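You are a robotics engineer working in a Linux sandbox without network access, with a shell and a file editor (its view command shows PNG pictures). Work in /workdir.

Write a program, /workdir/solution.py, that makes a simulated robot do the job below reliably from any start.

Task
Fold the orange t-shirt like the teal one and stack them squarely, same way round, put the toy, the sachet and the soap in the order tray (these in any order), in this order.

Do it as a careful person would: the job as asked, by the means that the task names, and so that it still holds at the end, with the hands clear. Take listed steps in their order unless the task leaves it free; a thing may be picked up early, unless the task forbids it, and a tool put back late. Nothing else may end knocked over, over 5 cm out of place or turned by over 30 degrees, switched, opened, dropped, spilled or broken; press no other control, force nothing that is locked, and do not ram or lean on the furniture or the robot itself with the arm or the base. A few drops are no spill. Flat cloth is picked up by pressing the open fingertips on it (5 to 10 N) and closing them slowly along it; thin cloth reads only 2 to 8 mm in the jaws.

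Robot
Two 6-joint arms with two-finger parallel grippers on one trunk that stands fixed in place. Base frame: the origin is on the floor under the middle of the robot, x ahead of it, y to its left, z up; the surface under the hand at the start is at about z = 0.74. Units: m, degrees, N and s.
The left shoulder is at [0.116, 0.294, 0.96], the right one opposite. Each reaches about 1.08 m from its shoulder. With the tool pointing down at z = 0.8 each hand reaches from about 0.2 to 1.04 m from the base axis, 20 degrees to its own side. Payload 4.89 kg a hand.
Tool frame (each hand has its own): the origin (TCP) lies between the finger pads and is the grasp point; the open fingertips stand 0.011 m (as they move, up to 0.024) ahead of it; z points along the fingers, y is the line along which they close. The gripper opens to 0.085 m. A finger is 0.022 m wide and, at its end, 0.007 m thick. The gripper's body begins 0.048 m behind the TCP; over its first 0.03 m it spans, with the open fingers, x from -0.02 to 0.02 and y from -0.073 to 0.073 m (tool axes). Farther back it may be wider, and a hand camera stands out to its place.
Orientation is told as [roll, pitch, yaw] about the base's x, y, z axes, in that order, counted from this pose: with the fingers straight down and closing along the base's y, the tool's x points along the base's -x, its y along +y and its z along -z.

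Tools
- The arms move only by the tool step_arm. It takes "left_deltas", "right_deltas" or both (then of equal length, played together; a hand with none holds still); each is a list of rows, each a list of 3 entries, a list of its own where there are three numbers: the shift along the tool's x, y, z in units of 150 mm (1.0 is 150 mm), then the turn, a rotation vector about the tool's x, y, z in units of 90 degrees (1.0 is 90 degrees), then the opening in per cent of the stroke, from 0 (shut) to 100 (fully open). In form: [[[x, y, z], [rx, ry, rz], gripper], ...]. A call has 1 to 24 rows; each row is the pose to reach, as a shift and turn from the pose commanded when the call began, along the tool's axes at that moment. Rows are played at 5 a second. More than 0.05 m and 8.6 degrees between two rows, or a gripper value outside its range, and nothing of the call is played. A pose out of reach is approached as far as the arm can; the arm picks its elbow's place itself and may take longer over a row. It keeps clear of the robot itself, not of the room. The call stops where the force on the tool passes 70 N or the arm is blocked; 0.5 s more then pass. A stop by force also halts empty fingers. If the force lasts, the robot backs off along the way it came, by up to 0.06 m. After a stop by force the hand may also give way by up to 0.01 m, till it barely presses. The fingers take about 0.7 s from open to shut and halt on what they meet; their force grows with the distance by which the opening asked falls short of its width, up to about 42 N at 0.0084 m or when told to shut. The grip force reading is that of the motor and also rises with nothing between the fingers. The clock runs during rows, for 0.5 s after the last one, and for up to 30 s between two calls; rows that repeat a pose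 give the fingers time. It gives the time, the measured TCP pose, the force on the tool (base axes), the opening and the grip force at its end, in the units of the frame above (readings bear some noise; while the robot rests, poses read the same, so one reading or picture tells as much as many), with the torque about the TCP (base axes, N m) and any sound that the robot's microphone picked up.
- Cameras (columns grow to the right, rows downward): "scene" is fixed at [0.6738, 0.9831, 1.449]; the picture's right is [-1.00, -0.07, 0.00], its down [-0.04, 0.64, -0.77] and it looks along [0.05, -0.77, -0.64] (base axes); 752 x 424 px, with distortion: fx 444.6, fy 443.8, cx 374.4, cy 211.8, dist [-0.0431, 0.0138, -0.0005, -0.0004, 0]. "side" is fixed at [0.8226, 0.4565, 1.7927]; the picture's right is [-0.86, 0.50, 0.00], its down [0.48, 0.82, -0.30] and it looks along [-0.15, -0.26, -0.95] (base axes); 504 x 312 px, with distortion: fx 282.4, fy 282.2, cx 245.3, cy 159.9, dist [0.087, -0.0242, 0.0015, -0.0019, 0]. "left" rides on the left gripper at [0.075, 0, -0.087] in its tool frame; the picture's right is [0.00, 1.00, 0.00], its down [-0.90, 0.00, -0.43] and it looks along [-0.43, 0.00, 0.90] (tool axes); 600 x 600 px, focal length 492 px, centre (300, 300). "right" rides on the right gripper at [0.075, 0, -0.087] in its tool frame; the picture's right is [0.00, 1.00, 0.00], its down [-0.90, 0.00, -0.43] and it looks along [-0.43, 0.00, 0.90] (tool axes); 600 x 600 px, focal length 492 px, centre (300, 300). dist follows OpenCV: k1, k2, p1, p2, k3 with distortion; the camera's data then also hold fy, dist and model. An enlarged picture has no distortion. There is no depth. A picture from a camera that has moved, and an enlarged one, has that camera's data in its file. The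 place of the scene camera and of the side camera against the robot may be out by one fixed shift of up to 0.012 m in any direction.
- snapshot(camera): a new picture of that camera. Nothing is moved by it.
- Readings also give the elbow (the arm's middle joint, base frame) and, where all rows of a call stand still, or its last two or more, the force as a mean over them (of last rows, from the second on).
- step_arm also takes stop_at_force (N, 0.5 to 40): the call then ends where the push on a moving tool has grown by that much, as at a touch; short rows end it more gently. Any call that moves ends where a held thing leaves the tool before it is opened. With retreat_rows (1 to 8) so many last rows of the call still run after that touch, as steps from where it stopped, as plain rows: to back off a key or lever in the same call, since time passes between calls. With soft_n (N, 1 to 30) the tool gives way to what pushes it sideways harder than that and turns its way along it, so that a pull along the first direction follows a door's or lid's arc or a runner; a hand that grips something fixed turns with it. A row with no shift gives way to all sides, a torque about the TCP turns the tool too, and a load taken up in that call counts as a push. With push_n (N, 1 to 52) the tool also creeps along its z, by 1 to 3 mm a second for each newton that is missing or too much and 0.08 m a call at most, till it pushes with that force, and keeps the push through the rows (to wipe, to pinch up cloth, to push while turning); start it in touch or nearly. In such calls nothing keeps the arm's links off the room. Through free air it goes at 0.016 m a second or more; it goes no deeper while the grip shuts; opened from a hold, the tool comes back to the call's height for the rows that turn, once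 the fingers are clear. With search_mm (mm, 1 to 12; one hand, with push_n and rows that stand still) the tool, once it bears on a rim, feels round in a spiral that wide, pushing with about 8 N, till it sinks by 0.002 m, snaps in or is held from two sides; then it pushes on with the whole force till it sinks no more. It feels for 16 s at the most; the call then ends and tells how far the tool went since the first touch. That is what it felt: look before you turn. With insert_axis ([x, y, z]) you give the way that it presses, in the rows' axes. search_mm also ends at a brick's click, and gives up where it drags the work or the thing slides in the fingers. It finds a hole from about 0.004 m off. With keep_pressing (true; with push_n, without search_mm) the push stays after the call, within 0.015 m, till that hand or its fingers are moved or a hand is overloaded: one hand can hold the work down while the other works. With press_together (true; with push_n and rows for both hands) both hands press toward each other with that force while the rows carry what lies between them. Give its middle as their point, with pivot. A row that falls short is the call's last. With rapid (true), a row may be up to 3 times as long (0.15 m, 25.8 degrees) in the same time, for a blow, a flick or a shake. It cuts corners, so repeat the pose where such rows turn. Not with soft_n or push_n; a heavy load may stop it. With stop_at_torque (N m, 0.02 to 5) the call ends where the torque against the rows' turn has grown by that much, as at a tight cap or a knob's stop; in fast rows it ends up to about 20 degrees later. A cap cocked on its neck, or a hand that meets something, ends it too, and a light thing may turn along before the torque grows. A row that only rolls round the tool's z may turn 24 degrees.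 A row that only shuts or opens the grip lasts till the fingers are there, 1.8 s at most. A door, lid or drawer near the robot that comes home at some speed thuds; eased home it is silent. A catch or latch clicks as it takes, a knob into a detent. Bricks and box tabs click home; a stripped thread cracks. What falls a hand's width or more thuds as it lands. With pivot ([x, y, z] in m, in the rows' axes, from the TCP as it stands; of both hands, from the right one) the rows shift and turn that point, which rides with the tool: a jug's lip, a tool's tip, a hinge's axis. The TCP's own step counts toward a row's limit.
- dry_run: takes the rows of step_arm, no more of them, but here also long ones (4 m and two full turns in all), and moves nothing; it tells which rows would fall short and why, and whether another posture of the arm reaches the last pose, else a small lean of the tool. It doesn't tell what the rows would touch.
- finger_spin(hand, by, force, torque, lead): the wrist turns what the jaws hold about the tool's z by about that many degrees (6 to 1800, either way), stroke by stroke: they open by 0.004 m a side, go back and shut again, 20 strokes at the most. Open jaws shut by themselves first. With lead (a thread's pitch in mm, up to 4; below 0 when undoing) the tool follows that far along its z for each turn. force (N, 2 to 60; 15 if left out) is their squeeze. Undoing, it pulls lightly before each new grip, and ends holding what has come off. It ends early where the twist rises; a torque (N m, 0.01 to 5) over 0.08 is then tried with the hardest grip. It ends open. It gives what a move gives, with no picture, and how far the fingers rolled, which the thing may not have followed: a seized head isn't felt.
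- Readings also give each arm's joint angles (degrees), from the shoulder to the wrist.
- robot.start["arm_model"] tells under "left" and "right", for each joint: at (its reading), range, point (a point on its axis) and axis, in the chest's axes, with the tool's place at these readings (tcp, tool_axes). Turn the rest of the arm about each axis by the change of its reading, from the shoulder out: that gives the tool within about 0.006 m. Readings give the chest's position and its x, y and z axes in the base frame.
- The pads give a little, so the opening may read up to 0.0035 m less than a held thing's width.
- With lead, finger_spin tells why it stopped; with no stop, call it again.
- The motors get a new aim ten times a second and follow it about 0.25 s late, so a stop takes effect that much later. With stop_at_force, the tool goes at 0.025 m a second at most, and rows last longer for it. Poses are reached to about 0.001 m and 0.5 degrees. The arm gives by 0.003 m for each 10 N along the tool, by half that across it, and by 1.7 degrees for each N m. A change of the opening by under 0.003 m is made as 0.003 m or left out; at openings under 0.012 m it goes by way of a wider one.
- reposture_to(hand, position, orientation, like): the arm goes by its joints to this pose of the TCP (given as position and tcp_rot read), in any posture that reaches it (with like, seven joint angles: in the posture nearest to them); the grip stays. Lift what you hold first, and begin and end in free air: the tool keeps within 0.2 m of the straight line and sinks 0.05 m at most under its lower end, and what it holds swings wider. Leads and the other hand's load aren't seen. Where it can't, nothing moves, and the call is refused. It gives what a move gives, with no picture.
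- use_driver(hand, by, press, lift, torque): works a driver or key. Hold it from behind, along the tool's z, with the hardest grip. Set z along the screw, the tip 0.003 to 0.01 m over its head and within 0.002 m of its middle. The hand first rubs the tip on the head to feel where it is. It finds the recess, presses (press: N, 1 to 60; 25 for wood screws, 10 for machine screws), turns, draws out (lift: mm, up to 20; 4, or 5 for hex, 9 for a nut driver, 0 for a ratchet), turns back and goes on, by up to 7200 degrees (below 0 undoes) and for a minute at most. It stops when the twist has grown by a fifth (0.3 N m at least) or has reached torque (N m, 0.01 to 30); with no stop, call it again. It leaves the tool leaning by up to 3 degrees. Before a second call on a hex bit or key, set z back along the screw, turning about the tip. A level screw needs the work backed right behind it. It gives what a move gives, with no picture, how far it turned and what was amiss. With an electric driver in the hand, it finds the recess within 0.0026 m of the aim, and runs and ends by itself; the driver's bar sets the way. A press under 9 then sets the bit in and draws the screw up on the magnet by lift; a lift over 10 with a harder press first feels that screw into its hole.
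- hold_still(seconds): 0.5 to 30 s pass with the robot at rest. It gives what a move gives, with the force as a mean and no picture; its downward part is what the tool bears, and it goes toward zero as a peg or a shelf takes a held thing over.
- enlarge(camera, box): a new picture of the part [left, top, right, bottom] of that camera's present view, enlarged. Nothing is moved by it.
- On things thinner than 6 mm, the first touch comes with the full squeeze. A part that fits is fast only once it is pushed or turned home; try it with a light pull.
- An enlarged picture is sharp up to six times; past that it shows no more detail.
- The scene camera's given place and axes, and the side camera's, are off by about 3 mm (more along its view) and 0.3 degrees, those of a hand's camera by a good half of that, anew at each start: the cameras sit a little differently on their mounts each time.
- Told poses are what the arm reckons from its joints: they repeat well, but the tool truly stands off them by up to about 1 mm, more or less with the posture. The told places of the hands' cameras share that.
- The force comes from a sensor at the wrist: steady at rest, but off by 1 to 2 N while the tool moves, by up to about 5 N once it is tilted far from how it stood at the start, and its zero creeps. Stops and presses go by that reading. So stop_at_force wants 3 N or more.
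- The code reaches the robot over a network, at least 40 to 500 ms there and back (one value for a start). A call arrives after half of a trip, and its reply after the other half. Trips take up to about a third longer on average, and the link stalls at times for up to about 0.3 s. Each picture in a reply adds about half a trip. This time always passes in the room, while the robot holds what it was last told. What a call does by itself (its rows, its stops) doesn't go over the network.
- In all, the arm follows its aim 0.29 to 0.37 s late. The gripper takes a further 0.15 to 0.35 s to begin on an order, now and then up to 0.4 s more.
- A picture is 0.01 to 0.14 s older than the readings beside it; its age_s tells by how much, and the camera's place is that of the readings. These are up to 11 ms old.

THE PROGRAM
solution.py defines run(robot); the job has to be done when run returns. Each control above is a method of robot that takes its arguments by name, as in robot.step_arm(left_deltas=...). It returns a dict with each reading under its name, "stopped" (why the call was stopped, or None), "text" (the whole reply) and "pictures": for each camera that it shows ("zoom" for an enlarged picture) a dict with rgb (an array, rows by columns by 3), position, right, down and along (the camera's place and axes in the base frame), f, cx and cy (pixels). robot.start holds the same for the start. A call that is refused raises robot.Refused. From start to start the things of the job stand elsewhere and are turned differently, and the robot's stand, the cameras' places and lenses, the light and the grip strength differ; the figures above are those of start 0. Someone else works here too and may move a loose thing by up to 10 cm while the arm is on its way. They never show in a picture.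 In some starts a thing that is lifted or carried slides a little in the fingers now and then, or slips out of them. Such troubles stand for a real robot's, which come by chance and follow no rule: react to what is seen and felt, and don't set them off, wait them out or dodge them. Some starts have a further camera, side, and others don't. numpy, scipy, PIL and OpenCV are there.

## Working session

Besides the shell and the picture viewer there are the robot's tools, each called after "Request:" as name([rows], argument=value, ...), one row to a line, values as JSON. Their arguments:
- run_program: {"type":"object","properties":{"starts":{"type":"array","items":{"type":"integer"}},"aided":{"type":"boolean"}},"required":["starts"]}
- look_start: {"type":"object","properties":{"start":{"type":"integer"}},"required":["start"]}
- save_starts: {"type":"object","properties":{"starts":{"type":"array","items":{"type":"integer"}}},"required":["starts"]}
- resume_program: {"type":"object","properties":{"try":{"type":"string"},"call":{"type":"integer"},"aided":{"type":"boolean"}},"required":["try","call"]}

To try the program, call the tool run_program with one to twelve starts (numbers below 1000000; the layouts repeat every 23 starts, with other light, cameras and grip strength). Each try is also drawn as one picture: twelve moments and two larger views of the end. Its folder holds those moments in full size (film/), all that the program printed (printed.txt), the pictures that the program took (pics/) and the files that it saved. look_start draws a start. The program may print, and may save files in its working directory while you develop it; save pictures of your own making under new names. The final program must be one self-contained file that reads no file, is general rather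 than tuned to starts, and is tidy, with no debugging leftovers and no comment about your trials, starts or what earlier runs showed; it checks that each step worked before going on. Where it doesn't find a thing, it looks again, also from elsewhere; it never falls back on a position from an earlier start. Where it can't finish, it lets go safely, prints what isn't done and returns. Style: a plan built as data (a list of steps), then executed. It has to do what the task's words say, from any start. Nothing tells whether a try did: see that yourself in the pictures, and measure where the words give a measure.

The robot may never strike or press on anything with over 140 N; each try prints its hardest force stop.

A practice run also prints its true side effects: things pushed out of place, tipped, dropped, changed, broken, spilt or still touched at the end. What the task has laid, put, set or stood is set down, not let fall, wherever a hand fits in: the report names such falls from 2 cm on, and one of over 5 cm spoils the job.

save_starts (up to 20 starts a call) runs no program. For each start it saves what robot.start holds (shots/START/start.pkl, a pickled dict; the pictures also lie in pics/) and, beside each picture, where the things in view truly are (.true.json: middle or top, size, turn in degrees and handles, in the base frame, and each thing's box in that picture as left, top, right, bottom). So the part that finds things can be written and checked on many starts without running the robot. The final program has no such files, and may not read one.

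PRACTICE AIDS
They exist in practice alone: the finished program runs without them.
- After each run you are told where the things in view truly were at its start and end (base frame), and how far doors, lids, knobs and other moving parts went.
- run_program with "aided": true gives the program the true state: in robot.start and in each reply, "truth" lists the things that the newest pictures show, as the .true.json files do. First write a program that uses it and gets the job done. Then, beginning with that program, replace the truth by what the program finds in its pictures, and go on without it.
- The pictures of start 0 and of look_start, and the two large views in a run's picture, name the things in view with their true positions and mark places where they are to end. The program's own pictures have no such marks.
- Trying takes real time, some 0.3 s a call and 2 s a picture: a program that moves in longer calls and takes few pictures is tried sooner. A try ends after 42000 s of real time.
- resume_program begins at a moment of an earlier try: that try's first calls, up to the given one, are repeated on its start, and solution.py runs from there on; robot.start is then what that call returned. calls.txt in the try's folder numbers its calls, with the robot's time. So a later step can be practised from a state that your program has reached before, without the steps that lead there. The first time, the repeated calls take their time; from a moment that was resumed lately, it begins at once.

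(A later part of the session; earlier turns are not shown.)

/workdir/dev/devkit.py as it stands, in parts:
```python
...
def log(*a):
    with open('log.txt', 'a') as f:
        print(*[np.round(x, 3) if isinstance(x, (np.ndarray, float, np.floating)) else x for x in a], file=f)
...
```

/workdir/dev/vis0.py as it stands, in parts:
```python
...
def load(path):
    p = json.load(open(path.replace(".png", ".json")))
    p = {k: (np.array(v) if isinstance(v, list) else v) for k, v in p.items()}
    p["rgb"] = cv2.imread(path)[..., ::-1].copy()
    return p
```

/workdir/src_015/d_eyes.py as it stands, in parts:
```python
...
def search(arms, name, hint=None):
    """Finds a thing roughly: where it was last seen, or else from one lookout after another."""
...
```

View /workdir/dev/t1.png

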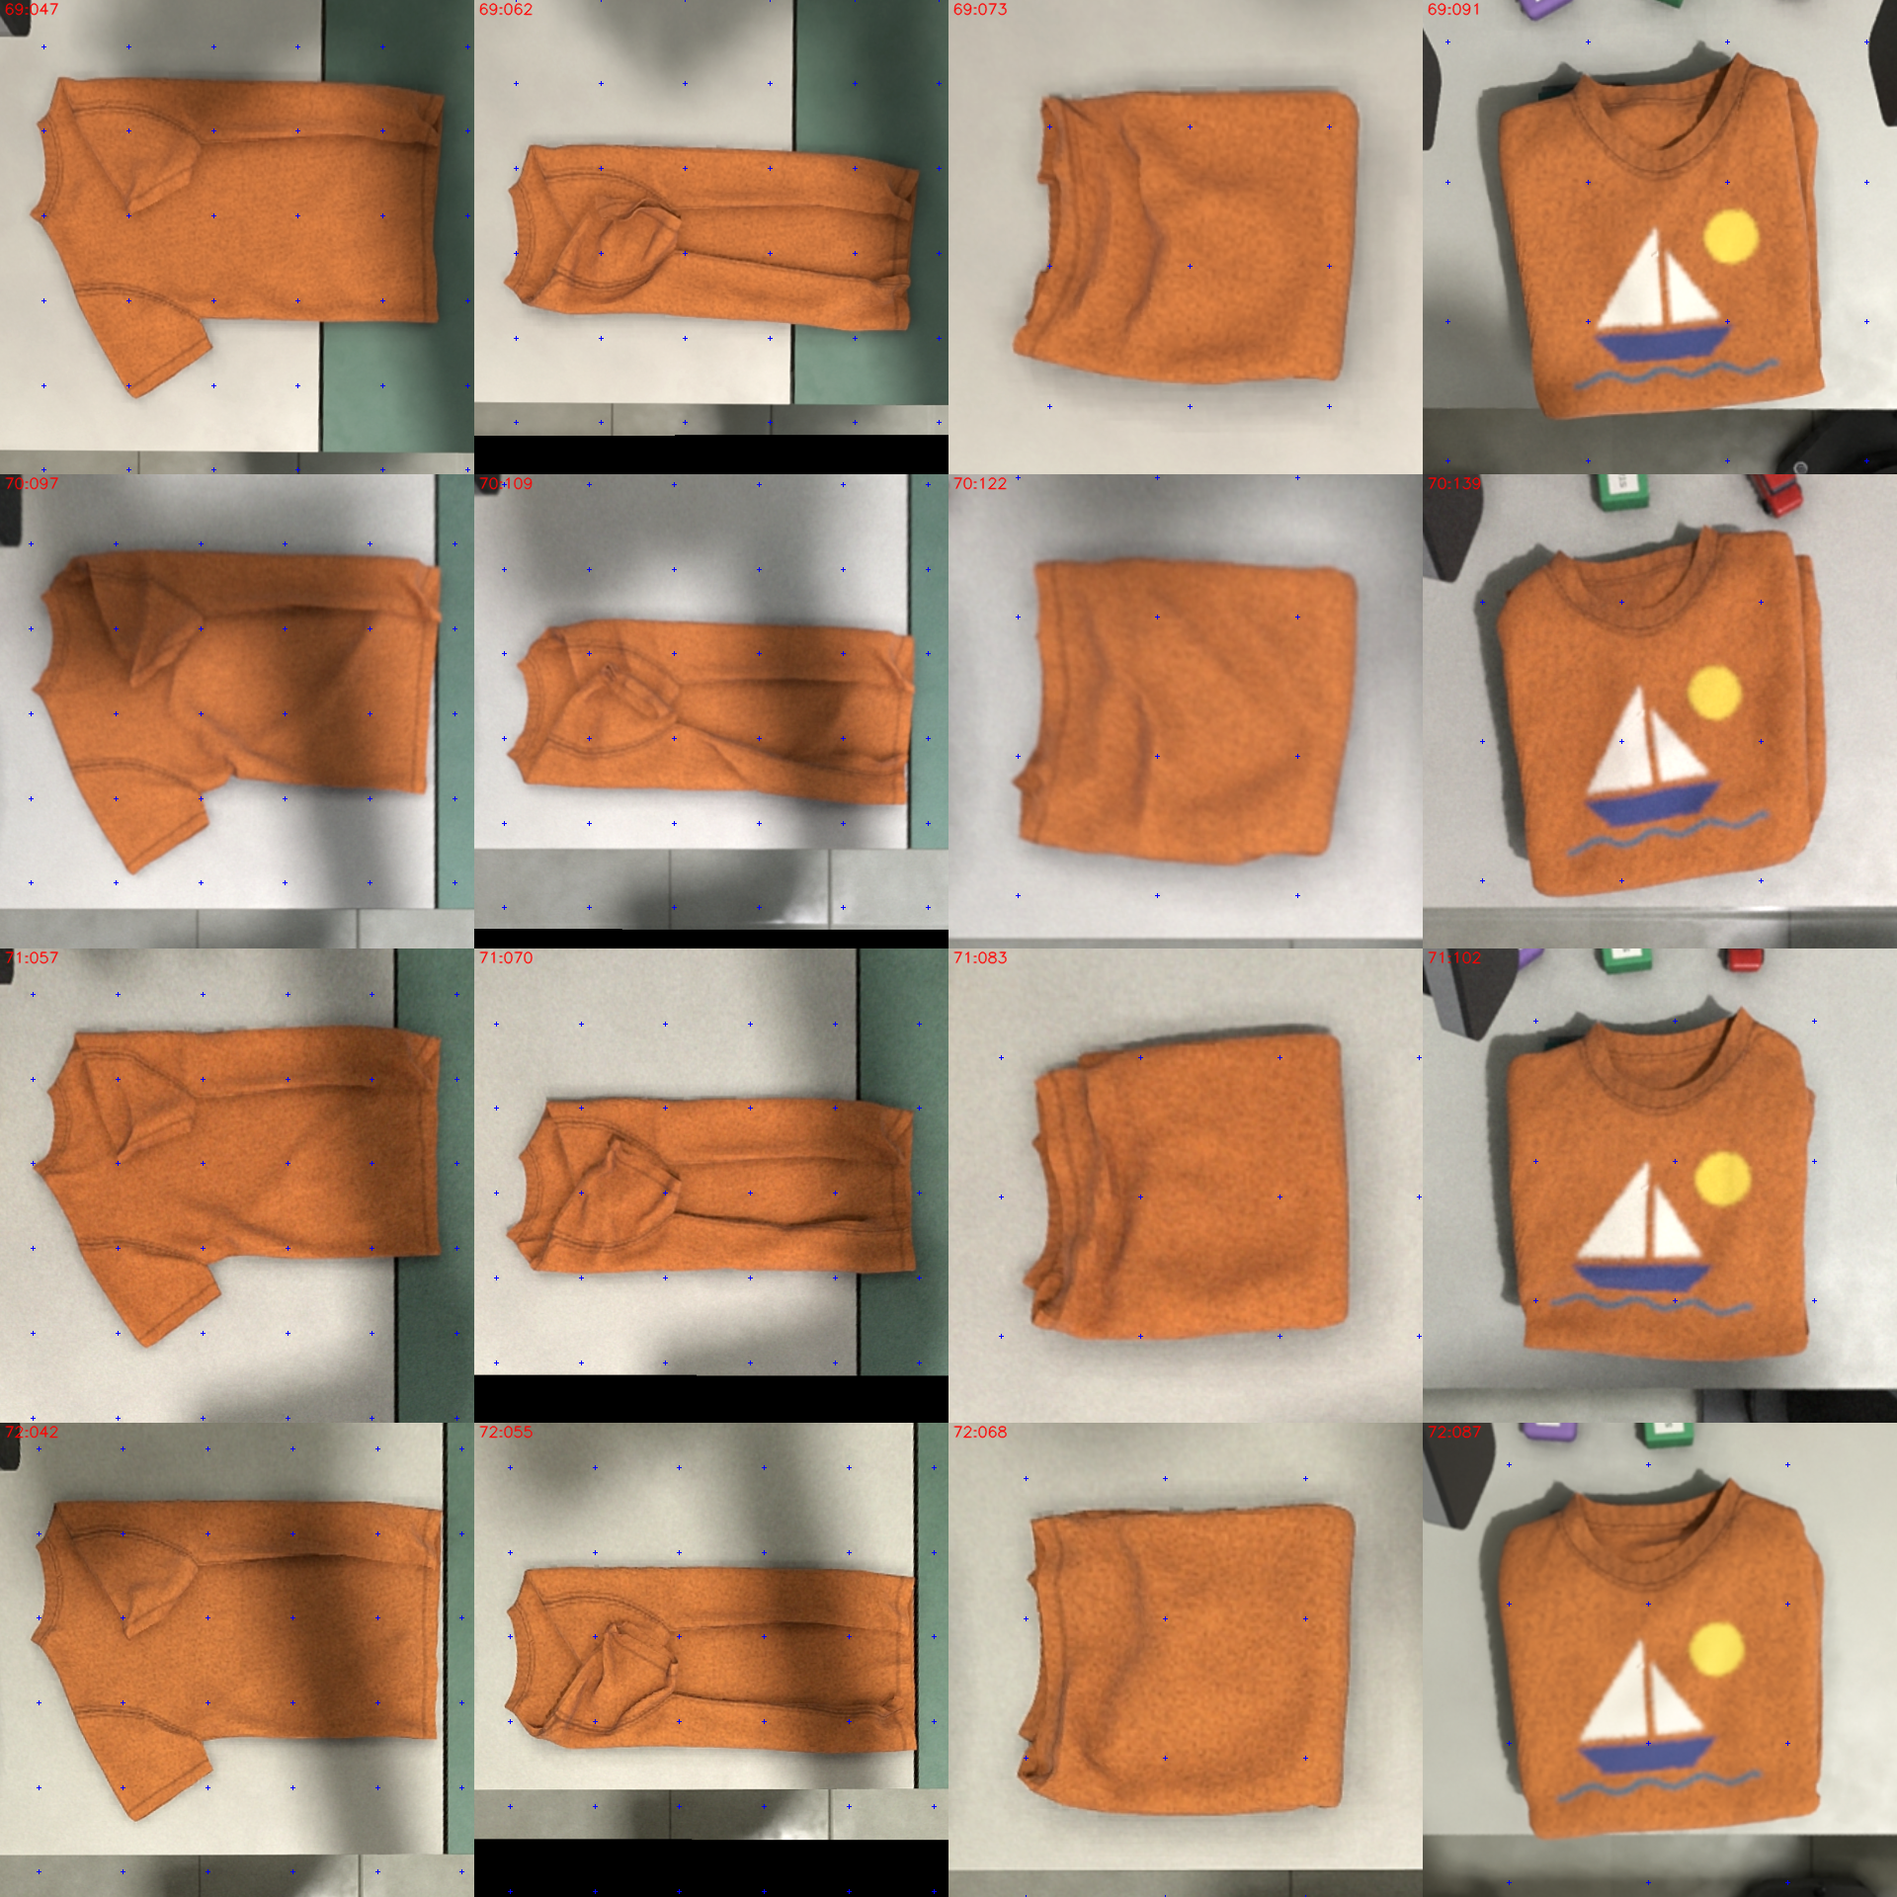

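View /workdir/dev/t2.png

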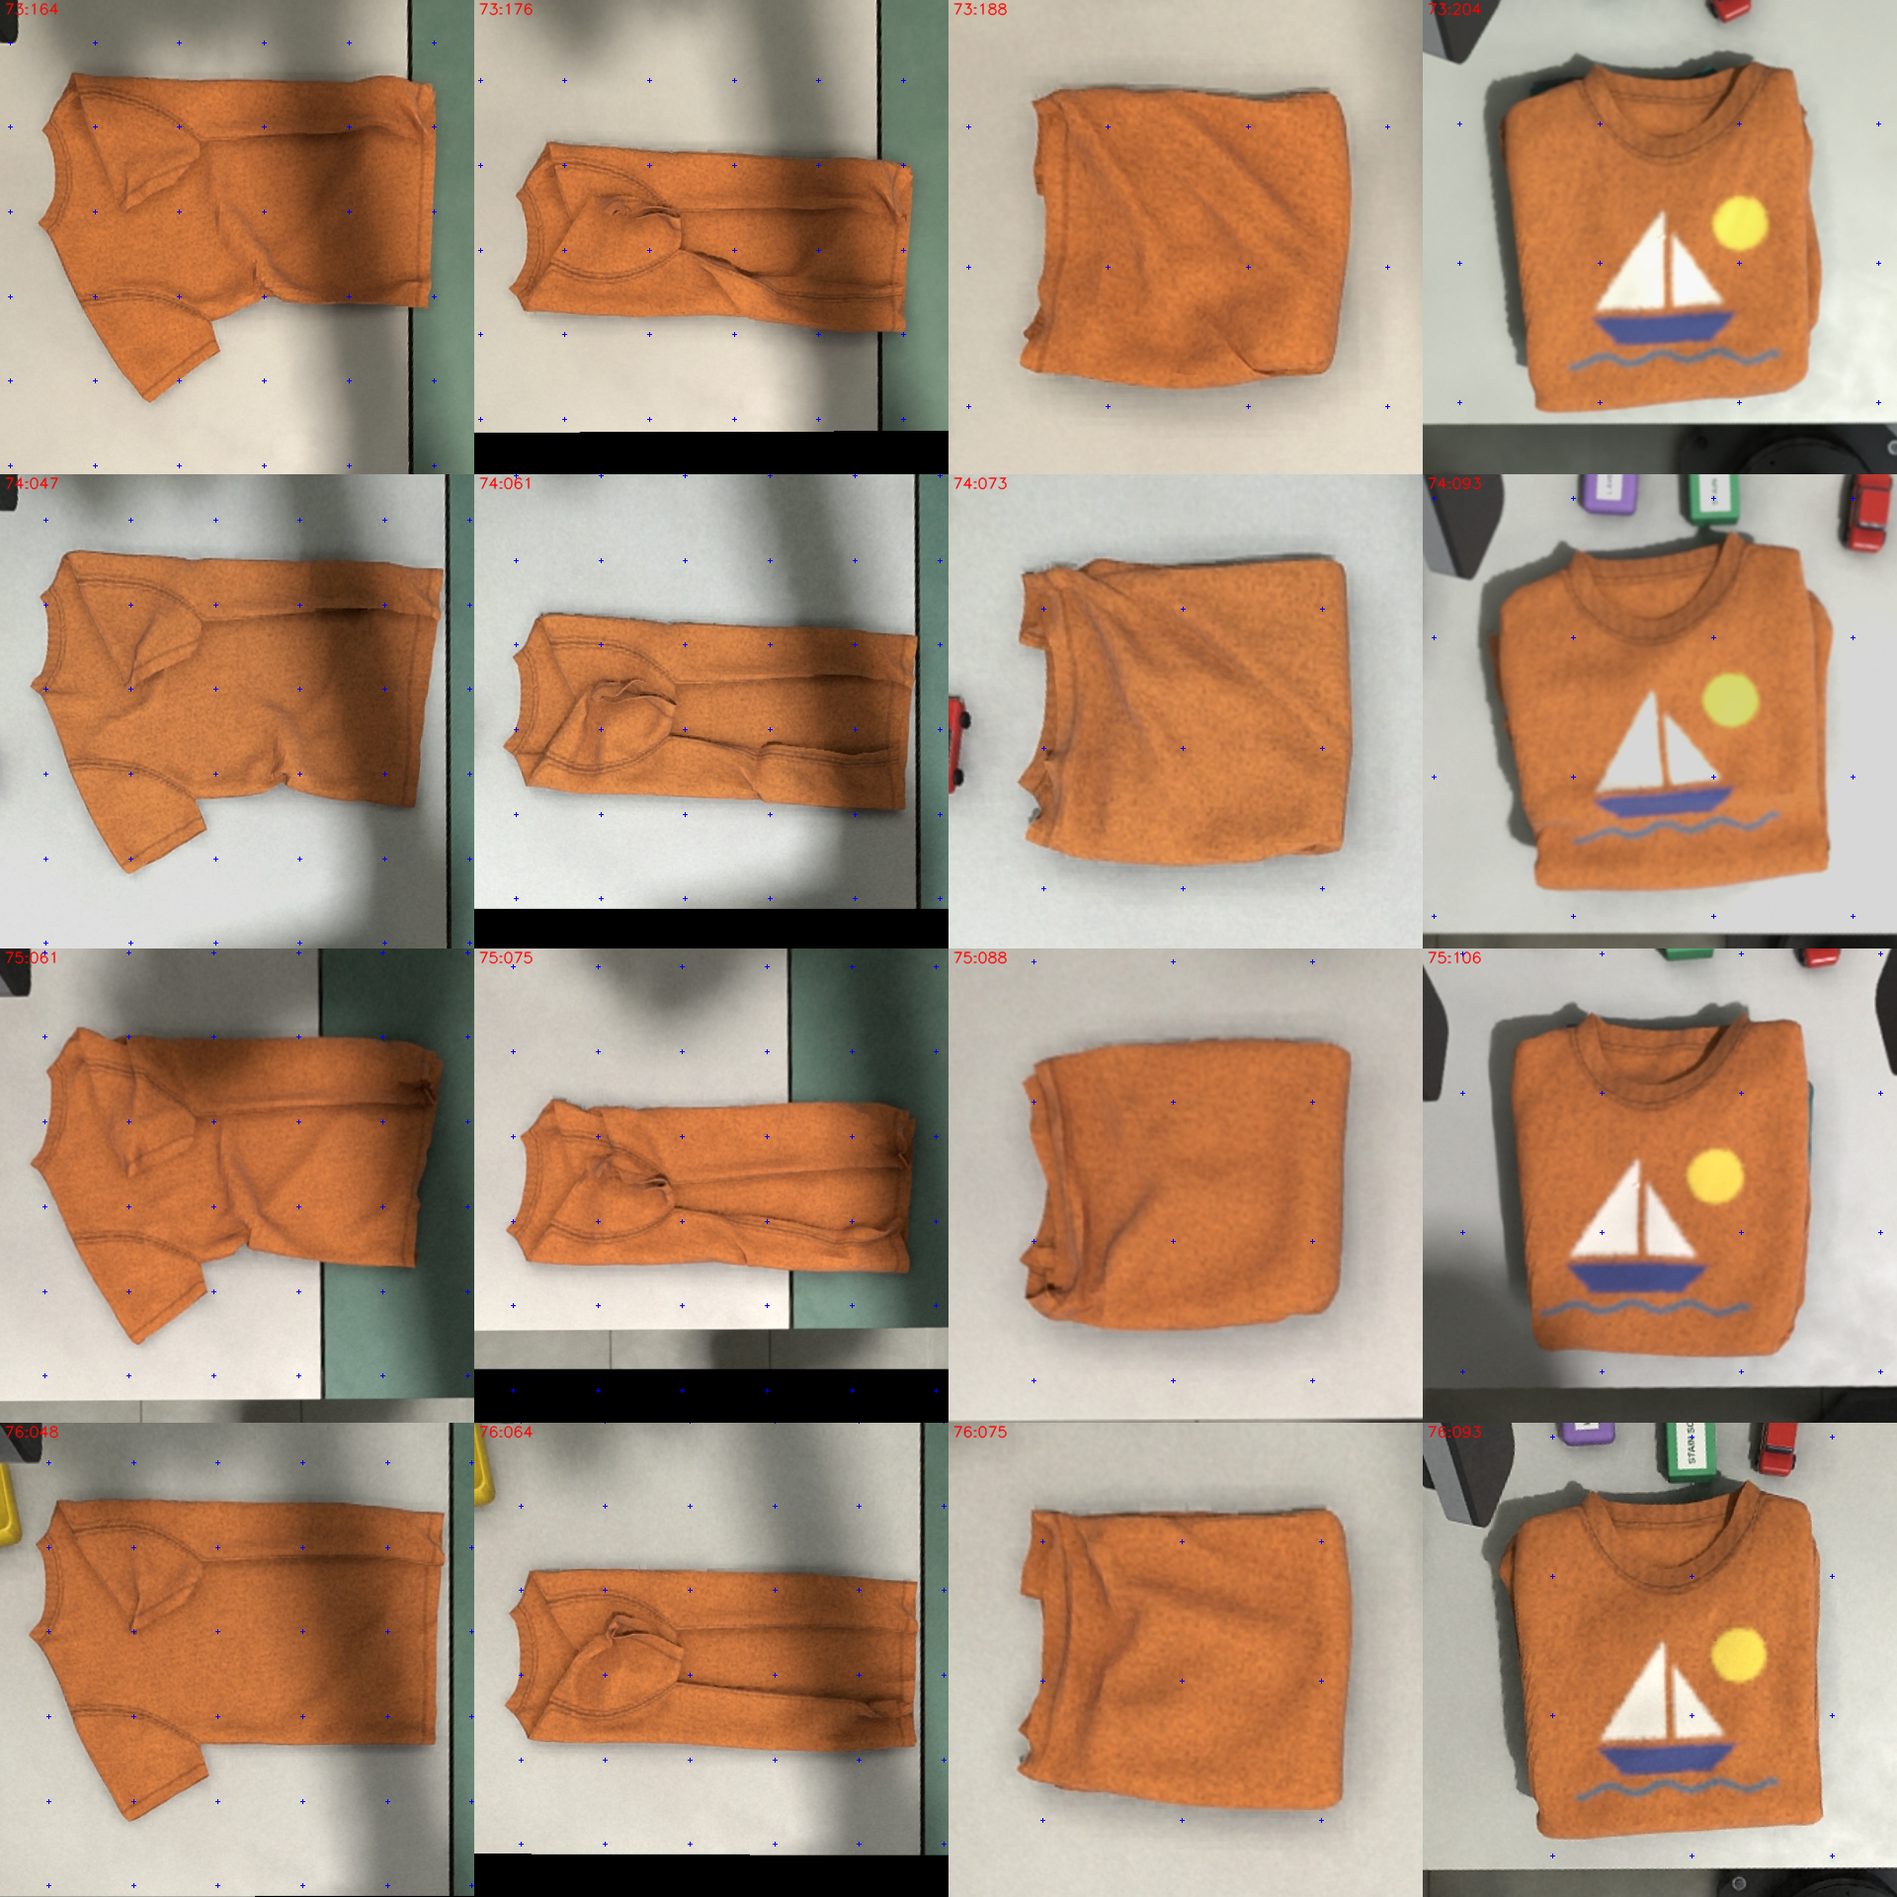

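View /workdir/dev/t.png

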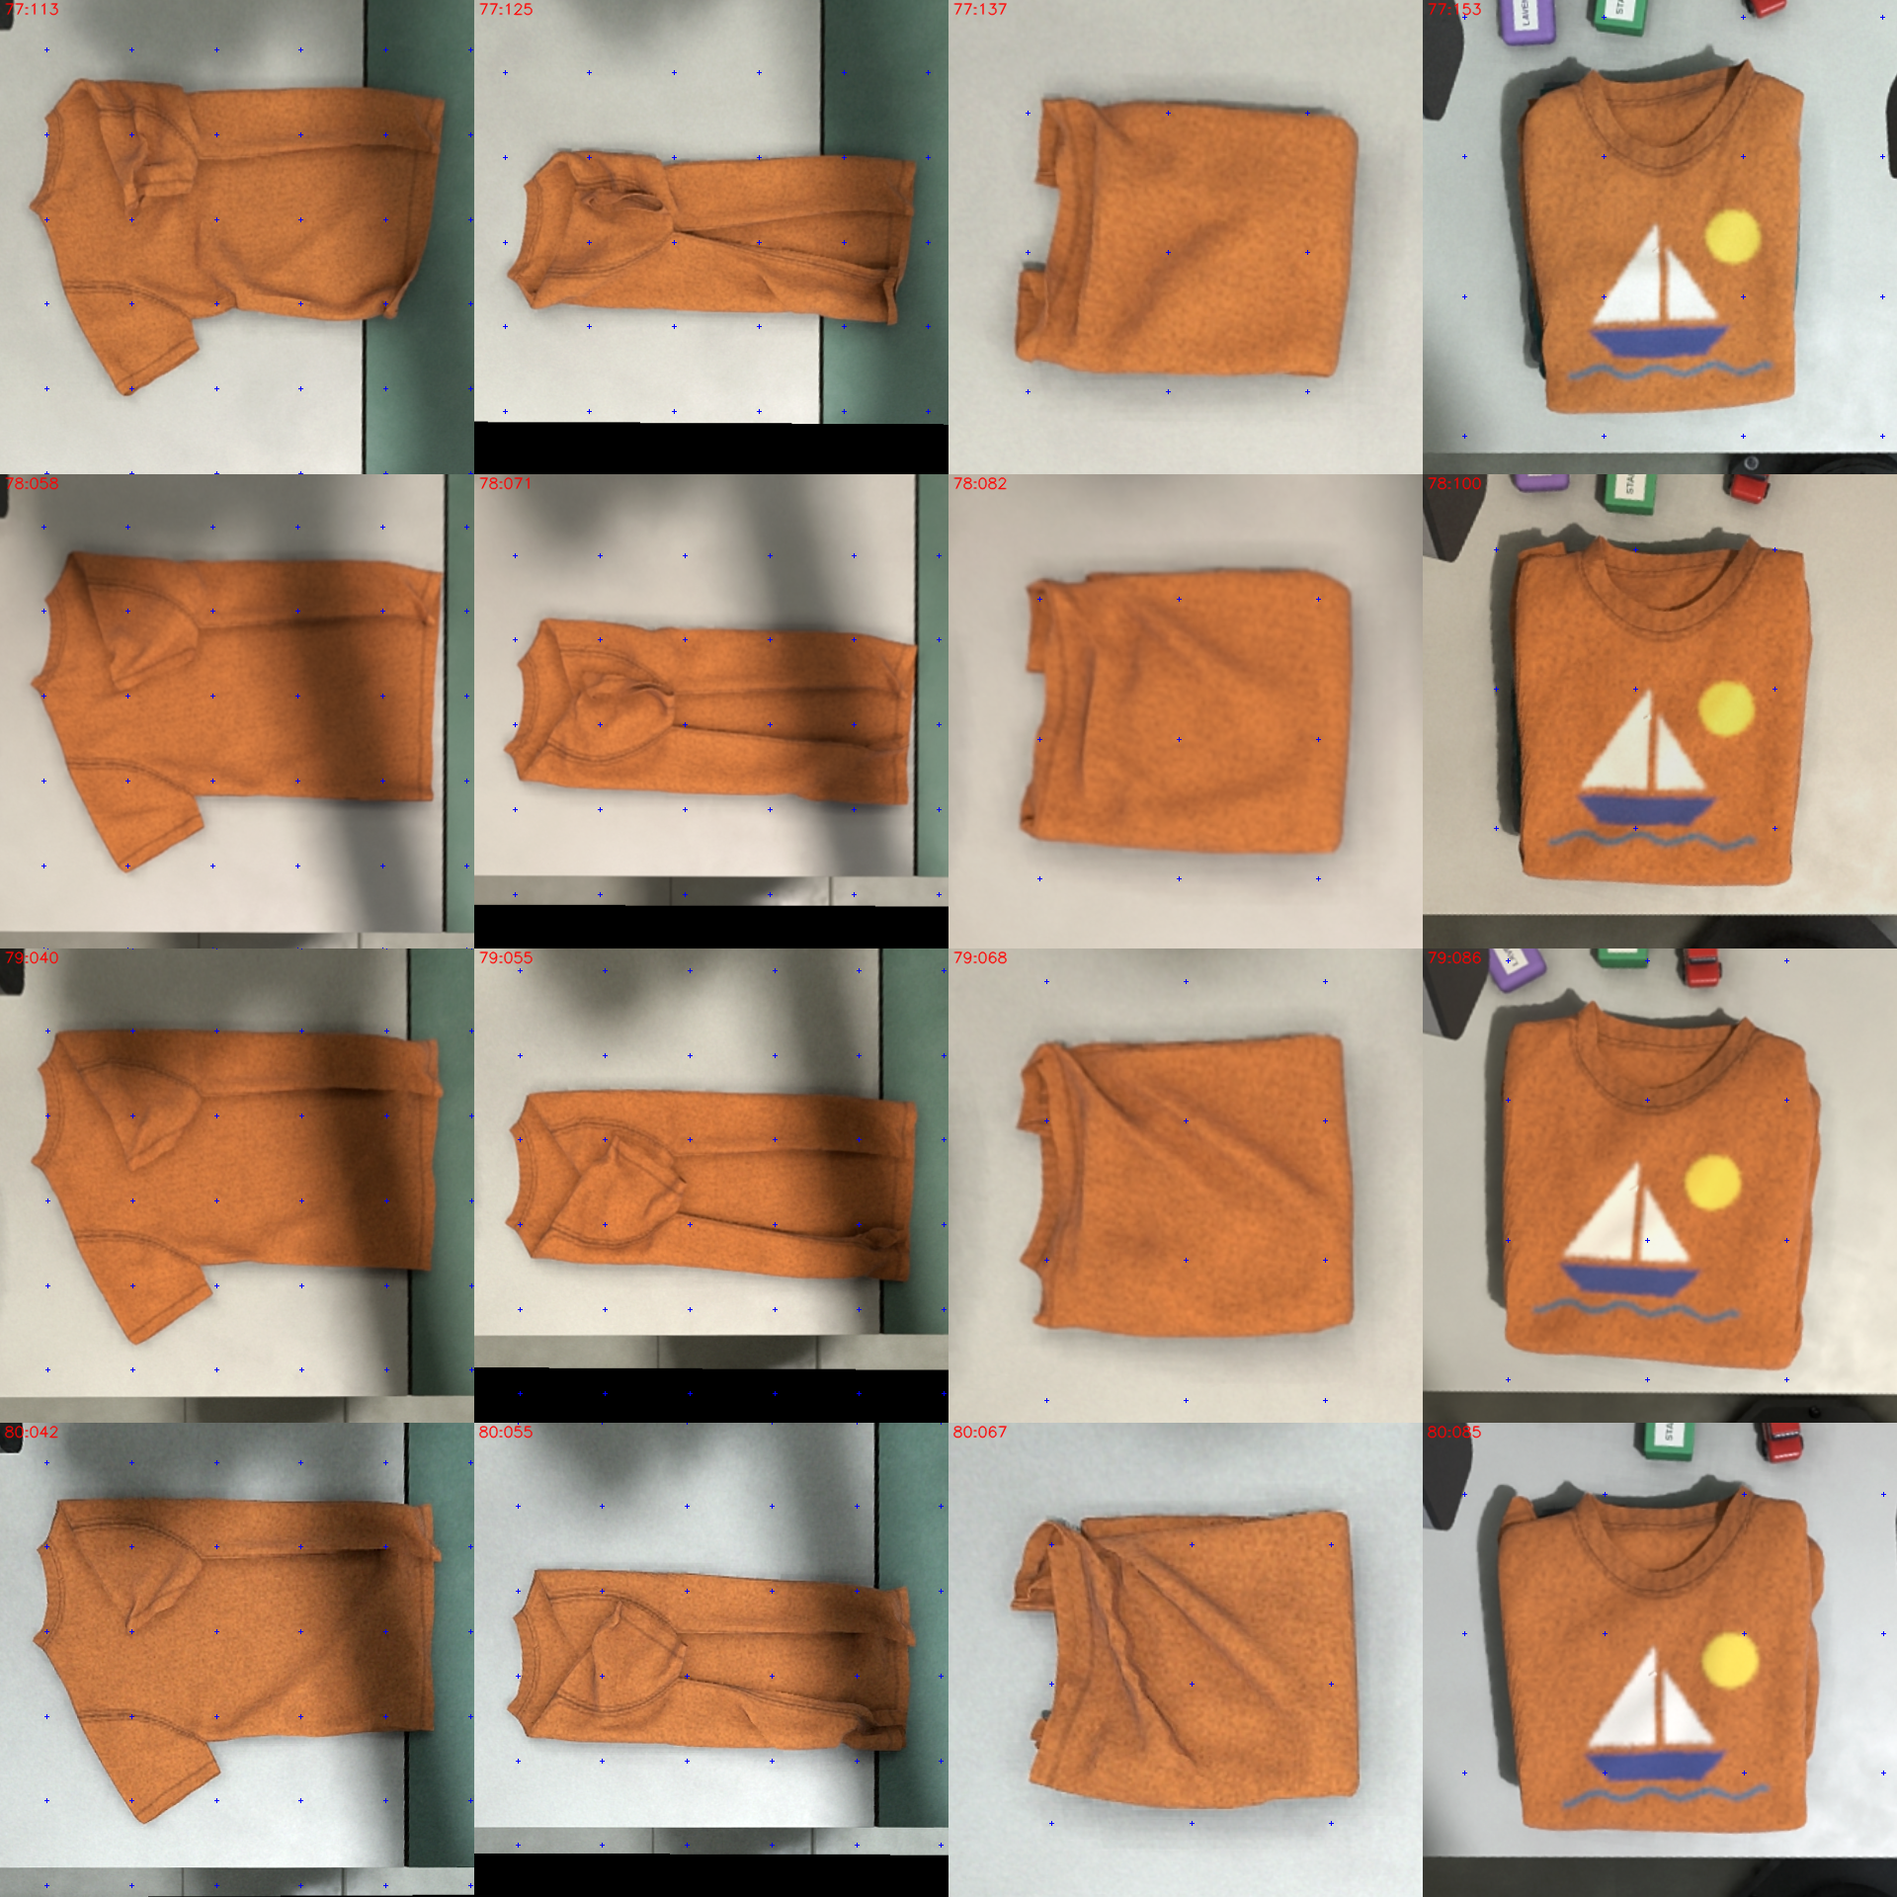

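```bash
cd /workdir && awk '/^STEP 4/{f=1} f' runs/015_start74/log.txt | grep -v TRUTH | cut -c1-260 | head -90
```

```text
STEP 4 stack it on the teal shirt
[57] 2r t=126.4 real=3 l [0.467,0.324,1.13] [0,25,-13] F[0.0,0.0,-0.1] w0.0853 g0.0  
[58] snapshot left t=None real=2
PILE [0.436 0.331] 4.785
[59] 7r t=129.0 real=5 l [0.708,-0.108,0.85] [10,6,2] F[0.6,0.1,-0.6] w0.0382 g0.0 | r [0.546,-0.107,0.852] [10,-5,1] F[-0.3,0.9,-0.1] w0.0382 g0.0  
[60] snapshot left t=None real=2
pinch left [ 0.708 -0.119] yaw 1.018 lean [-5.177  9.91 ]
[61] snapshot right t=None real=2
pinch right [ 0.548 -0.114] yaw 1.018 lean [ 4.821 10.087]
[62] 10r t=132.9 real=170 l [0.71,-0.098,0.772] [10,5,1] F[-0.5,-0.8,3.7] w0.0076 g16.9 | r [0.547,-0.092,0.771] [10,-6,1] F[0.1,-0.7,5.2] w0.0083 g12.3  
[63] 9r t=135.6 real=146 l [0.708,0.034,1.028] [0,5,1] F[-0.4,-0.1,-1.6] w0.0072 g17.2 | r [0.544,0.033,1.03] [9,-5,1] F[-0.1,0.7,-0.4] w0.0079 g11.4  
[64] 18r t=140.1 real=212 l [0.584,0.425,1.041] [4,3,95] F[-0.3,-0.7,-0.7] w0.0068 g15.9 | r [0.604,0.264,1.041] [-3,-4,95] F[-0.2,-0.3,-0.5] w0.0076 g10.9  
[65] snapshot scene t=None real=10
SEEN 461.4
[66] 13r t=143.7 real=218 l [0.338,0.408,0.819] [5,8,95] F[2.3,0.4,4.4] w0.0068 g16.6 | r [0.355,0.244,0.82] [0,0,95] F[2.5,0.6,3.4] w0.0083 g12.2  
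[67] 1r t=146.2 real=234 l [0.338,0.408,0.819] [5,8,95] F[-0.6,0.3,-0.4] w0.0374 g0.1 | r [0.354,0.244,0.819] [0,0,95] F[0.7,-0.1,0.9] w0.0371 g0.2  
TROUBLE row 3 steps farther than a row can; nothing moved
[68] 1r t=147.9 real=126 l [0.338,0.408,0.819] [5,8,95] F[-0.7,0.3,-0.5] w0.0446 g0.0 | r [0.354,0.244,0.819] [0,0,95] F[0.5,-0.3,0.9] w0.0439 g0.1  
[69] 2r t=149.1 real=76 l [0.342,0.415,0.867] [6,8,96] F[-0.3,0.3,-0.4] w0.0446 g0.1 | r [0.354,0.244,0.868] [0,0,95] F[0.5,-0.3,-0.1] w0.0439 g0.1  
[70] 7r t=151.5 real=9 l [0.4,0.414,1.02] [6,8,95] F[-0.6,0.5,-0.8] w0.0446 g0.2 | r [0.521,-0.3,1.09] [0,0,0] F[0.1,0.2,-0.2] w0.0853 g0.0  
[71] 5r t=153.3 real=4 l [0.464,0.324,1.129] [0,25,-13] F[-0.5,0.3,-0.7] w0.0853 g0.2  
[72] snapshot left t=None real=2
[73] snapshot scene t=None real=2
STACKED run -0.116 0.134 reach -0.12 0.124 size [0.25  0.244] fill 0.86 teal 0.0 print 74.43 461.4
STEP 5 put the soap in the tray
[74] 1r t=154.8 real=2 r [0.52,-0.3,1.09] [0,0,0] F[0.5,-0.1,0.4] w0.0853 g0.1  
[75] 3r t=156.4 real=3 l [0.703,0.336,1.177] [0,16,-8] F[-0.5,0.4,-0.8] w0.0853 g0.0  
[76] snapshot left t=None real=2
[77] 3r t=158.2 real=3 l [0.819,0.289,0.93] [0,25,-10] F[-0.5,0.5,-0.2] w0.0853 g0.1  
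[78] snapshot left t=None real=2
PLACE soap [ 0.034 -0.003] 0.0 0.0 [0.786 0.295] -26.261 []
[79] 3r t=160.8 real=5 l [0.666,0.29,1.18] [0,26,-12] F[-0.5,0.7,-0.1] w0.0853 g0.1  
[80] snapshot left t=None real=2
[81] 4r t=162.7 real=3 l [0.628,0.298,0.836] [0,0,2] F[0.0,0.0,-0.3] w0.0853 g0.0  
[82] snapshot left t=None real=2
[83] 6r t=165.9 real=5 l [0.626,0.298,0.798] [0,0,2] F[-0.3,0.0,-0.3] w0.0511 g0.1  
[84] 1r t=167.9 real=4 l [0.626,0.298,0.768] [0,0,2] F[-0.3,0.1,-0.7] w0.0511 g0.1  
[85] 1r t=173.7 real=13 l [0.626,0.298,0.768] [0,0,2] F[-0.2,0.3,-0.5] w0.0382 g5.3  
[86] 1r t=175.5 real=6 l [0.626,0.298,0.768] [0,0,2] F[0.1,0.2,-0.5] w0.0382 g19.6  
[87] 3r t=176.9 real=4 l [0.626,0.298,0.814] [0,0,2] F[-0.1,-0.1,-1.5] w0.0382 g20.5  
[88] 7r t=179.1 real=5 l [0.81,0.278,0.815] [0,0,-26] F[-0.7,0.2,-1.0] w0.032 g0.0 STOP stopped in row 7 (left hand): the held thing left the tool; the commanded pose is now the  
TROUBLE the soap slipped out of the fingers
[89] 1r t=180.5 real=3 l [0.81,0.278,0.815] [0,0,-26] F[-0.4,0.2,-0.8] w0.0392 g0.0 | r [0.52,-0.3,1.09] [0,0,0] F[-0.2,-0.3,0.0] w0.0853 g0.0  
[90] 2r t=181.7 real=3 l [0.81,0.278,0.865] [0,0,-26] F[-0.5,0.2,-1.1] w0.0392 g0.1 | r [0.52,-0.3,1.14] [0,0,0] F[0.5,-0.2,-0.1] w0.0853 g0.0  
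[91] 2r t=182.9 real=3 l [0.816,0.29,0.93] [0,25,-10] F[-0.5,0.9,-0.3] w0.0853 g0.0  
[92] snapshot left t=None real=2
STEP 6 put the sachet in the tray
[93] 1r t=184.2 real=2 r [0.52,-0.3,1.09] [0,0,0] F[0.3,0.0,0.6] w0.0853 g0.1  
[94] 1r t=185.2 real=2 l [0.816,0.291,0.93] [0,25,-10] F[-0.5,0.4,-0.3] w0.0853 g0.1  
[95] snapshot left t=None real=2
PLACE sachet [-0.035  0.034] 0.0 0.0 [0.787 0.296] -26.388 ['soap']
[96] 3r t=186.9 real=3 l [0.667,0.288,1.18] [0,25,-12] F[-0.1,0.7,-0.8] w0.0853 g0.1  
[97] snapshot left t=None real=2
[98] 4r t=188.8 real=4 l [0.631,0.377,0.836] [0,0,-4] F[0.6,0.3,-0.9] w0.0853 g0.1  
[99] snapshot left t=None real=2
[100] 6r t=191.1 real=4 l [0.634,0.378,0.797] [0,0,-4] F[-0.4,-0.1,-0.1] w0.0551 g0.0  
[101] 1r t=193.1 real=4 l [0.634,0.378,0.767] [0,0,-4] F[-0.1,0.1,-0.7] w0.0551 g0.1  
[102] 1r t=194.4 real=3 l [0.634,0.378,0.767] [0,0,-4] F[0.0,-0.1,-0.8] w0.0392 g0.0  
[103] 1r t=196.1 real=4 l [0.634,0.378,0.767] [0,0,-4] F[0.1,-0.1,-0.8] w0.036 g0.1  
[104] 1r t=197.3 real=3 l [0.634,0.378,0.767] [0,0,-4] F[-0.2,-0.1,-0.8] w0.032 g0.0  
[105] 1r t=198.9 real=4 l [0.634,0.378,0.767] [0,0,-4] F[0.0,0.1,-0.7] w0.0281 g0.0  
[106] 1r t=200.6 real=3 l [0.634,0.378,0.767] [0,0,-4] F[0.0,0.2,-0.7] w0.0252 g0.1  
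[107] 1r t=202.2 real=4 l [0.634,0.378,0.767] [0,0,-4] F[0.1,0.1,-0.8] w0.0212 g0.1  
[108] 1r t=203.8 real=4 l [0.634,0.378,0.767] [0,0,-4] F[0.2,0.1,-0.5] w0.018 g0.0  
[109] 1r t=205.5 real=4 l [0.634,0.378,0.767] [0,0,-4] F[0.2,0.1,-0.6] w0.014 g0.0  
TROUBLE the sachet did not come up
[110] 1r t=206.9 real=3 l [0.634,0.378,0.767] [0,0,-4] F[0.0,-0.1,-0.5] w0.032 g0.0 | r [0.52,-0.3,1.09] [0,0,0] F[0.2,0.1,-0.1] w0.0853 g0.1  
[111] 2r t=208.1 real=3 l [0.633,0.378,0.817] [0,0,-4] F[0.1,0.3,-1.5] w0.032 g0.1 | r [0.52,-0.3,1.14] [0,0,0] F[0.4,-0.4,0.2] w0.0853 g0.2  
[112] 4r t=210.3 real=4 l [0.816,0.29,0.929] [0,26,-10] F[-0.6,0.7,-0.5] w0.0853 g0.0  
[113] snapshot left t=None real=2
STEP 6 put the sachet in the tray
[114] 1r t=211.6 real=2 r [0.52,-0.3,1.09] [0,0,0] F[0.3,-0.1,0.7] w0.0853 g0.0  
[115] 1r t=212.6 real=2 l [0.817,0.29,0.929] [0,26,-10] F[-0.5,0.7,-0.5] w0.0853 g0.1  
[116] snapshot left t=None real=2
PLACE sachet [-0.035  0.034] 0.0 0.0 [0.787 0.295] -26.347 ['soap']
[117] 3r t=214.3 real=3 l [0.664,0.291,1.179] [0,25,-12] F[-0.5,0.1,-0.5] w0.0853 g0.1  
[118] snapshot left t=None real=2
[119] 4r t=216.2 real=4 l [0.649,0.31,0.837] [0,0,1] F[0.6,0.1,0.1] w0.0853 g0.0  
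[120] snapshot left t=None real=2
[121] 6r t=218.4 real=5 l [0.648,0.312,0.796] [0,0,1] F[0.2,0.1,-0.5] w0.0551 g0.0  
[122] 1r t=220.3 real=4 l [0.648,0.313,0.767] [0,0,1] F[0.0,0.4,-0.4] w0.0551 g0.0  
[123] 1r t=222.6 real=6 l [0.648,0.313,0.767] [0,0,1] F[0.3,0.3,-0.7] w0.0418 g0.0  
[124] 1r t=224.4 real=5 l [0.648,0.313,0.766] [0,0,1] F[-0.1,0.1,-0.2] w0.0389 g10.3  
[125] 3r t=225.8 real=5 l [0.649,0.313,0.814] [0,0,1] F[0.1,-0.1,-1.3] w0.0389 g10.4  
[126] 5r t=227.6 real=6 l [0.771,0.342,0.814] [0,0,-26] F[-0.3,0.1,-1.3] w0.0389 g10.3  
[127] 1r t=230.1 real=8 l [0.771,0.342,0.773] [0,0,-26] F[-0.3,0.2,-0.6] w0.0389 g10.1  
[128] 1r t=231.4 real=4 l [0.771,0.342,0.773] [0,0,-26] F[0.0,0.1,-0.6] w0.0464 g0.1  
[129] 2r t=232.7 real=3 l [0.771,0.342,0.823] [0,0,-26] F[0.2,0.0,-1.3] w0.0464 g0.0  
[130] 3r t=234.2 real=3 l [0.816,0.29,0.929] [0,25,-10] F[-0.4,0.4,-0.3] w0.0853 g0.0  
[131] snapshot left t=None real=1
```

```bash
cd /workdir && cat > dev/t9.py <<'EOF'
# truth corners in the local frame at strip, packet and stack
import re,sys,numpy as np
run=sys.argv[1]
for s in sys.argv[2:]:
    T=None; out={}; pile=None
    for l in open(f'/workdir/runs/{run}_start{s}/log.txt'):
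        if l.startswith('   TRUTH'):
            T=np.array(eval(re.search(r'\[\[.*?\]\]',l).group(0))); N=np.array(eval(re.search(r'neck (\[.*?\])',l).group(1))); top=l.split()[-1]
        f=lambda x:[float(v) for v in x.split()]
        if l.startswith('PILE'): m=re.match(r'PILE \[(.*?)\] (\S+)',l); pile=(np.array(f(m.group(1))),float(m.group(2)))
        if l.startswith(('SQUARE','STACKED')):
            if l.startswith('SQ'):
                m=re.search(r'at \[(.*?)\] (\S+)',l); o,h=np.array(f(m.group(1))),float(m.group(2)); k='strip' if float(l.split()[2])>0.35 else 'packet'; sg=-1
            else: (o,h),k,sg=pile,'stack',1
            a=np.array([np.cos(np.radians(h)),np.sin(np.radians(h))]); n=sg*np.array([-a[1],a[0]])
            P=np.vstack([T,N]); R=np.c_[(P[:,:2]-o)@a,(P[:,:2]-o)@n,P[:,2]-(0.781 if k=='stack' else 0.74)]*1000
            R[:2]=R[:2][np.argsort(-R[:2,1])]
            out[k]=' '.join('(%4d %4d %2d)'%tuple(r) for r in R)+' top %d'%(1000*(float(top)-(0.781 if k=='stack' else 0.74)))
    for k,v in out.items(): print(s,'%-6s'%k,v)
    print()
EOF
python3 dev/t9.py 015 69 70 71 72 73 74 75 76 77 78 79 80; python3 - <<'EOF'
import json,glob
for f in sorted(glob.glob('/workdir/shots/0/pics/*scene*.true.json')):
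    for t in json.load(open(f))['things']:
        if 'shirt' in t['name']: print(t)
EOF
```

```text
69 strip  (-227   26  8) (-234  -47 14) ( 128   10 20) ( 131  -61  6) ( 232  -19  2) top 36
69 packet ( 108   39 16) ( 113  -35  5) (  -3   14 15) (   8  -56  6) ( 104   -5  2) top 40
69 stack  (  98   90  3) ( 112  -69  9) (  14   20 13) (  43  -34 15) ( 109   -5  2) top 34

70 strip  (-230   33 15) (-225  -67 17) ( 126   24 43) ( 129  -54 12) ( 222  -14  2) top 48
70 packet ( 109   41  8) ( 120  -63  8) (  31   34 17) (  20  -44 10) ( 107   -1  2) top 38
70 stack  ( 101   68  4) ( 116 -106  2) (  51   33  5) (  36  -43 10) ( 121    9  1) top 39

71 strip  (-218   29 11) (-230  -50 13) ( 111   33 40) ( 141  -42 14) ( 225  -16  2) top 40
71 packet (  98   31 12) ( 104  -51 12) (  15   44 17) (  23  -41 13) ( 106  -11  2) top 41
71 stack  (  92   55  2) (  85  -99  2) (  25   43 11) (  43  -35 19) ( 118   -8  2) top 37

72 strip  (-221   34  6) (-218  -56 16) ( 119   23 31) ( 140  -51  7) ( 236   -3  2) top 38
72 packet ( 110   49  9) ( 113  -52 14) (  15   36 23) (  18  -43  5) ( 113    8  2) top 38
72 stack  (  97   67  2) ( 106  -76  8) (  42   27 12) (  34  -40 16) ( 116    4  2) top 33

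73 strip  (-229   31 14) (-228  -57 14) ( 118   14 36) ( 139  -53  6) ( 218  -19  2) top 42
73 packet ( 109   42  8) ( 108  -58  8) (  18   26 15) (  23  -49  5) (  99  -11  2) top 48
73 stack  (  97   81  4) (  97  -83  3) (  26   23 11) (  40  -41 20) ( 106  -19  2) top 37

74 strip  (-232   47 12) (-222  -44 14) ( 133    3 30) ( 130  -50  5) ( 226   -2  2) top 38
74 packet ( 113   65 14) (  95  -43  7) (  22   11 21) (  12  -44  5) ( 104    9  2) top 41
74 stack  (  81  124 -24) (  97  -82  4) (  40   10  5) (  48  -33 14) ( 124    0 -2) top 33

75 strip  (-226   14 22) (-219  -56  9) ( 133    4 38) ( 125  -60  5) ( 225    0  2) top 48
75 packet ( 109   23  5) ( 117  -54 14) (  15    3 20) (   8  -57  5) ( 105    5  2) top 44
75 stack  ( 109   71  2) ( 102  -77  5) (  39    6 10) (  53  -40 32) ( 112    8  2) top 40

76 strip  (-237   35  9) (-232  -56 27) ( 116   22 42) ( 130  -51  6) ( 231   -9  3) top 44
76 packet ( 123   42 12) (  95  -29  3) (  20   30 24) (   7  -44  5) ( 108   -2  2) top 37
76 stack  ( 115   73  7) (  97  -73 16) (  28   39  7) (  31  -40 13) ( 117   -9  1) top 31

77 strip  (-234   35 10) (-205  -47 26) ( 144   24 35) ( 111  -55 18) ( 220   -4  2) top 43
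77 packet ( 105   43 12) ( 105  -39  9) (  36   39 14) (  -5  -52 15) (  95    3  2) top 44
77 stack  (  96   63  2) (  95  -47 23) (  51   39 15) (  33  -60 20) ( 114   -8  3) top 40

78 strip  (-227   20 12) (-235  -29 14) ( 139   10 29) ( 140  -55  5) ( 223  -10  2) top 42
78 packet ( 117   28  5) ( 101  -35  5) (  24   13 23) (  17  -53  4) (  97   -4  2) top 37
78 stack  ( 117   65 12) ( 100  -70 11) (  40   26  6) (  34  -59 25) ( 112  -16  2) top 33

79 strip  (-234   44  6) (-228  -62 17) ( 112   33 35) ( 130  -55  9) ( 230   -2  2) top 35
79 packet ( 115   50 19) ( 103  -49 11) (   6   45 14) (  14  -49  7) ( 109   10  2) top 38
79 stack  ( 112   79  6) (  86  -86  2) (  30   40  6) (  45  -35 25) ( 120    2 -1) top 35

80 strip  (-235   34 13) (-218  -64 12) ( 109   48 33) ( 129  -54  8) ( 224  -15  2) top 37
80 packet ( 121   42 16) (  95  -61 16) (  -2   60 10) (   3  -48  6) (  95   -5  2) top 42
80 stack  ( 118   96 -1) (  94  -91  5) (  25   44  8) (  32  -30 16) ( 107   -8  2) top 35

{'name': 'orange t-shirt', 'centre': [0.605, 0.025, 0.765], 'corners': [[0.502, -0.037, 0.752], [0.597, -0.086, 0.756], [0.728, 0.11, 0.744], [0.606, 0.152, 0.756]], 'top_z': 0.824, 'own_corners': [[0.521, 0.04, 0.742], [0.597, -0.007, 0.754], [0.602, 0.127, 0.741], [0.576, -0.044, 0.741]], 'lies_open': 0.19, 'neck': [0.686, 0.099, 0.743], 'box': [375, 153, 461, 215]}
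{'name': 'folded teal t-shirt', 'centre': [0.56, 0.447, 0.771], 'size': [0.215, 0.244, 0.021], 'yaw': -87.0, 'tilt': 0, 'foot_top_z': [0.761, 0.781], 'box': [389, 265, 519, 358]}
{'name': 'folded grey t-shirt', 'centre': [0.565, 0.454, 0.75], 'size': [0.215, 0.244, 0.021], 'yaw': -90.0, 'tilt': 0, 'foot_top_z': [0.74, 0.761], 'box': [385, 283, 513, 365]}
```

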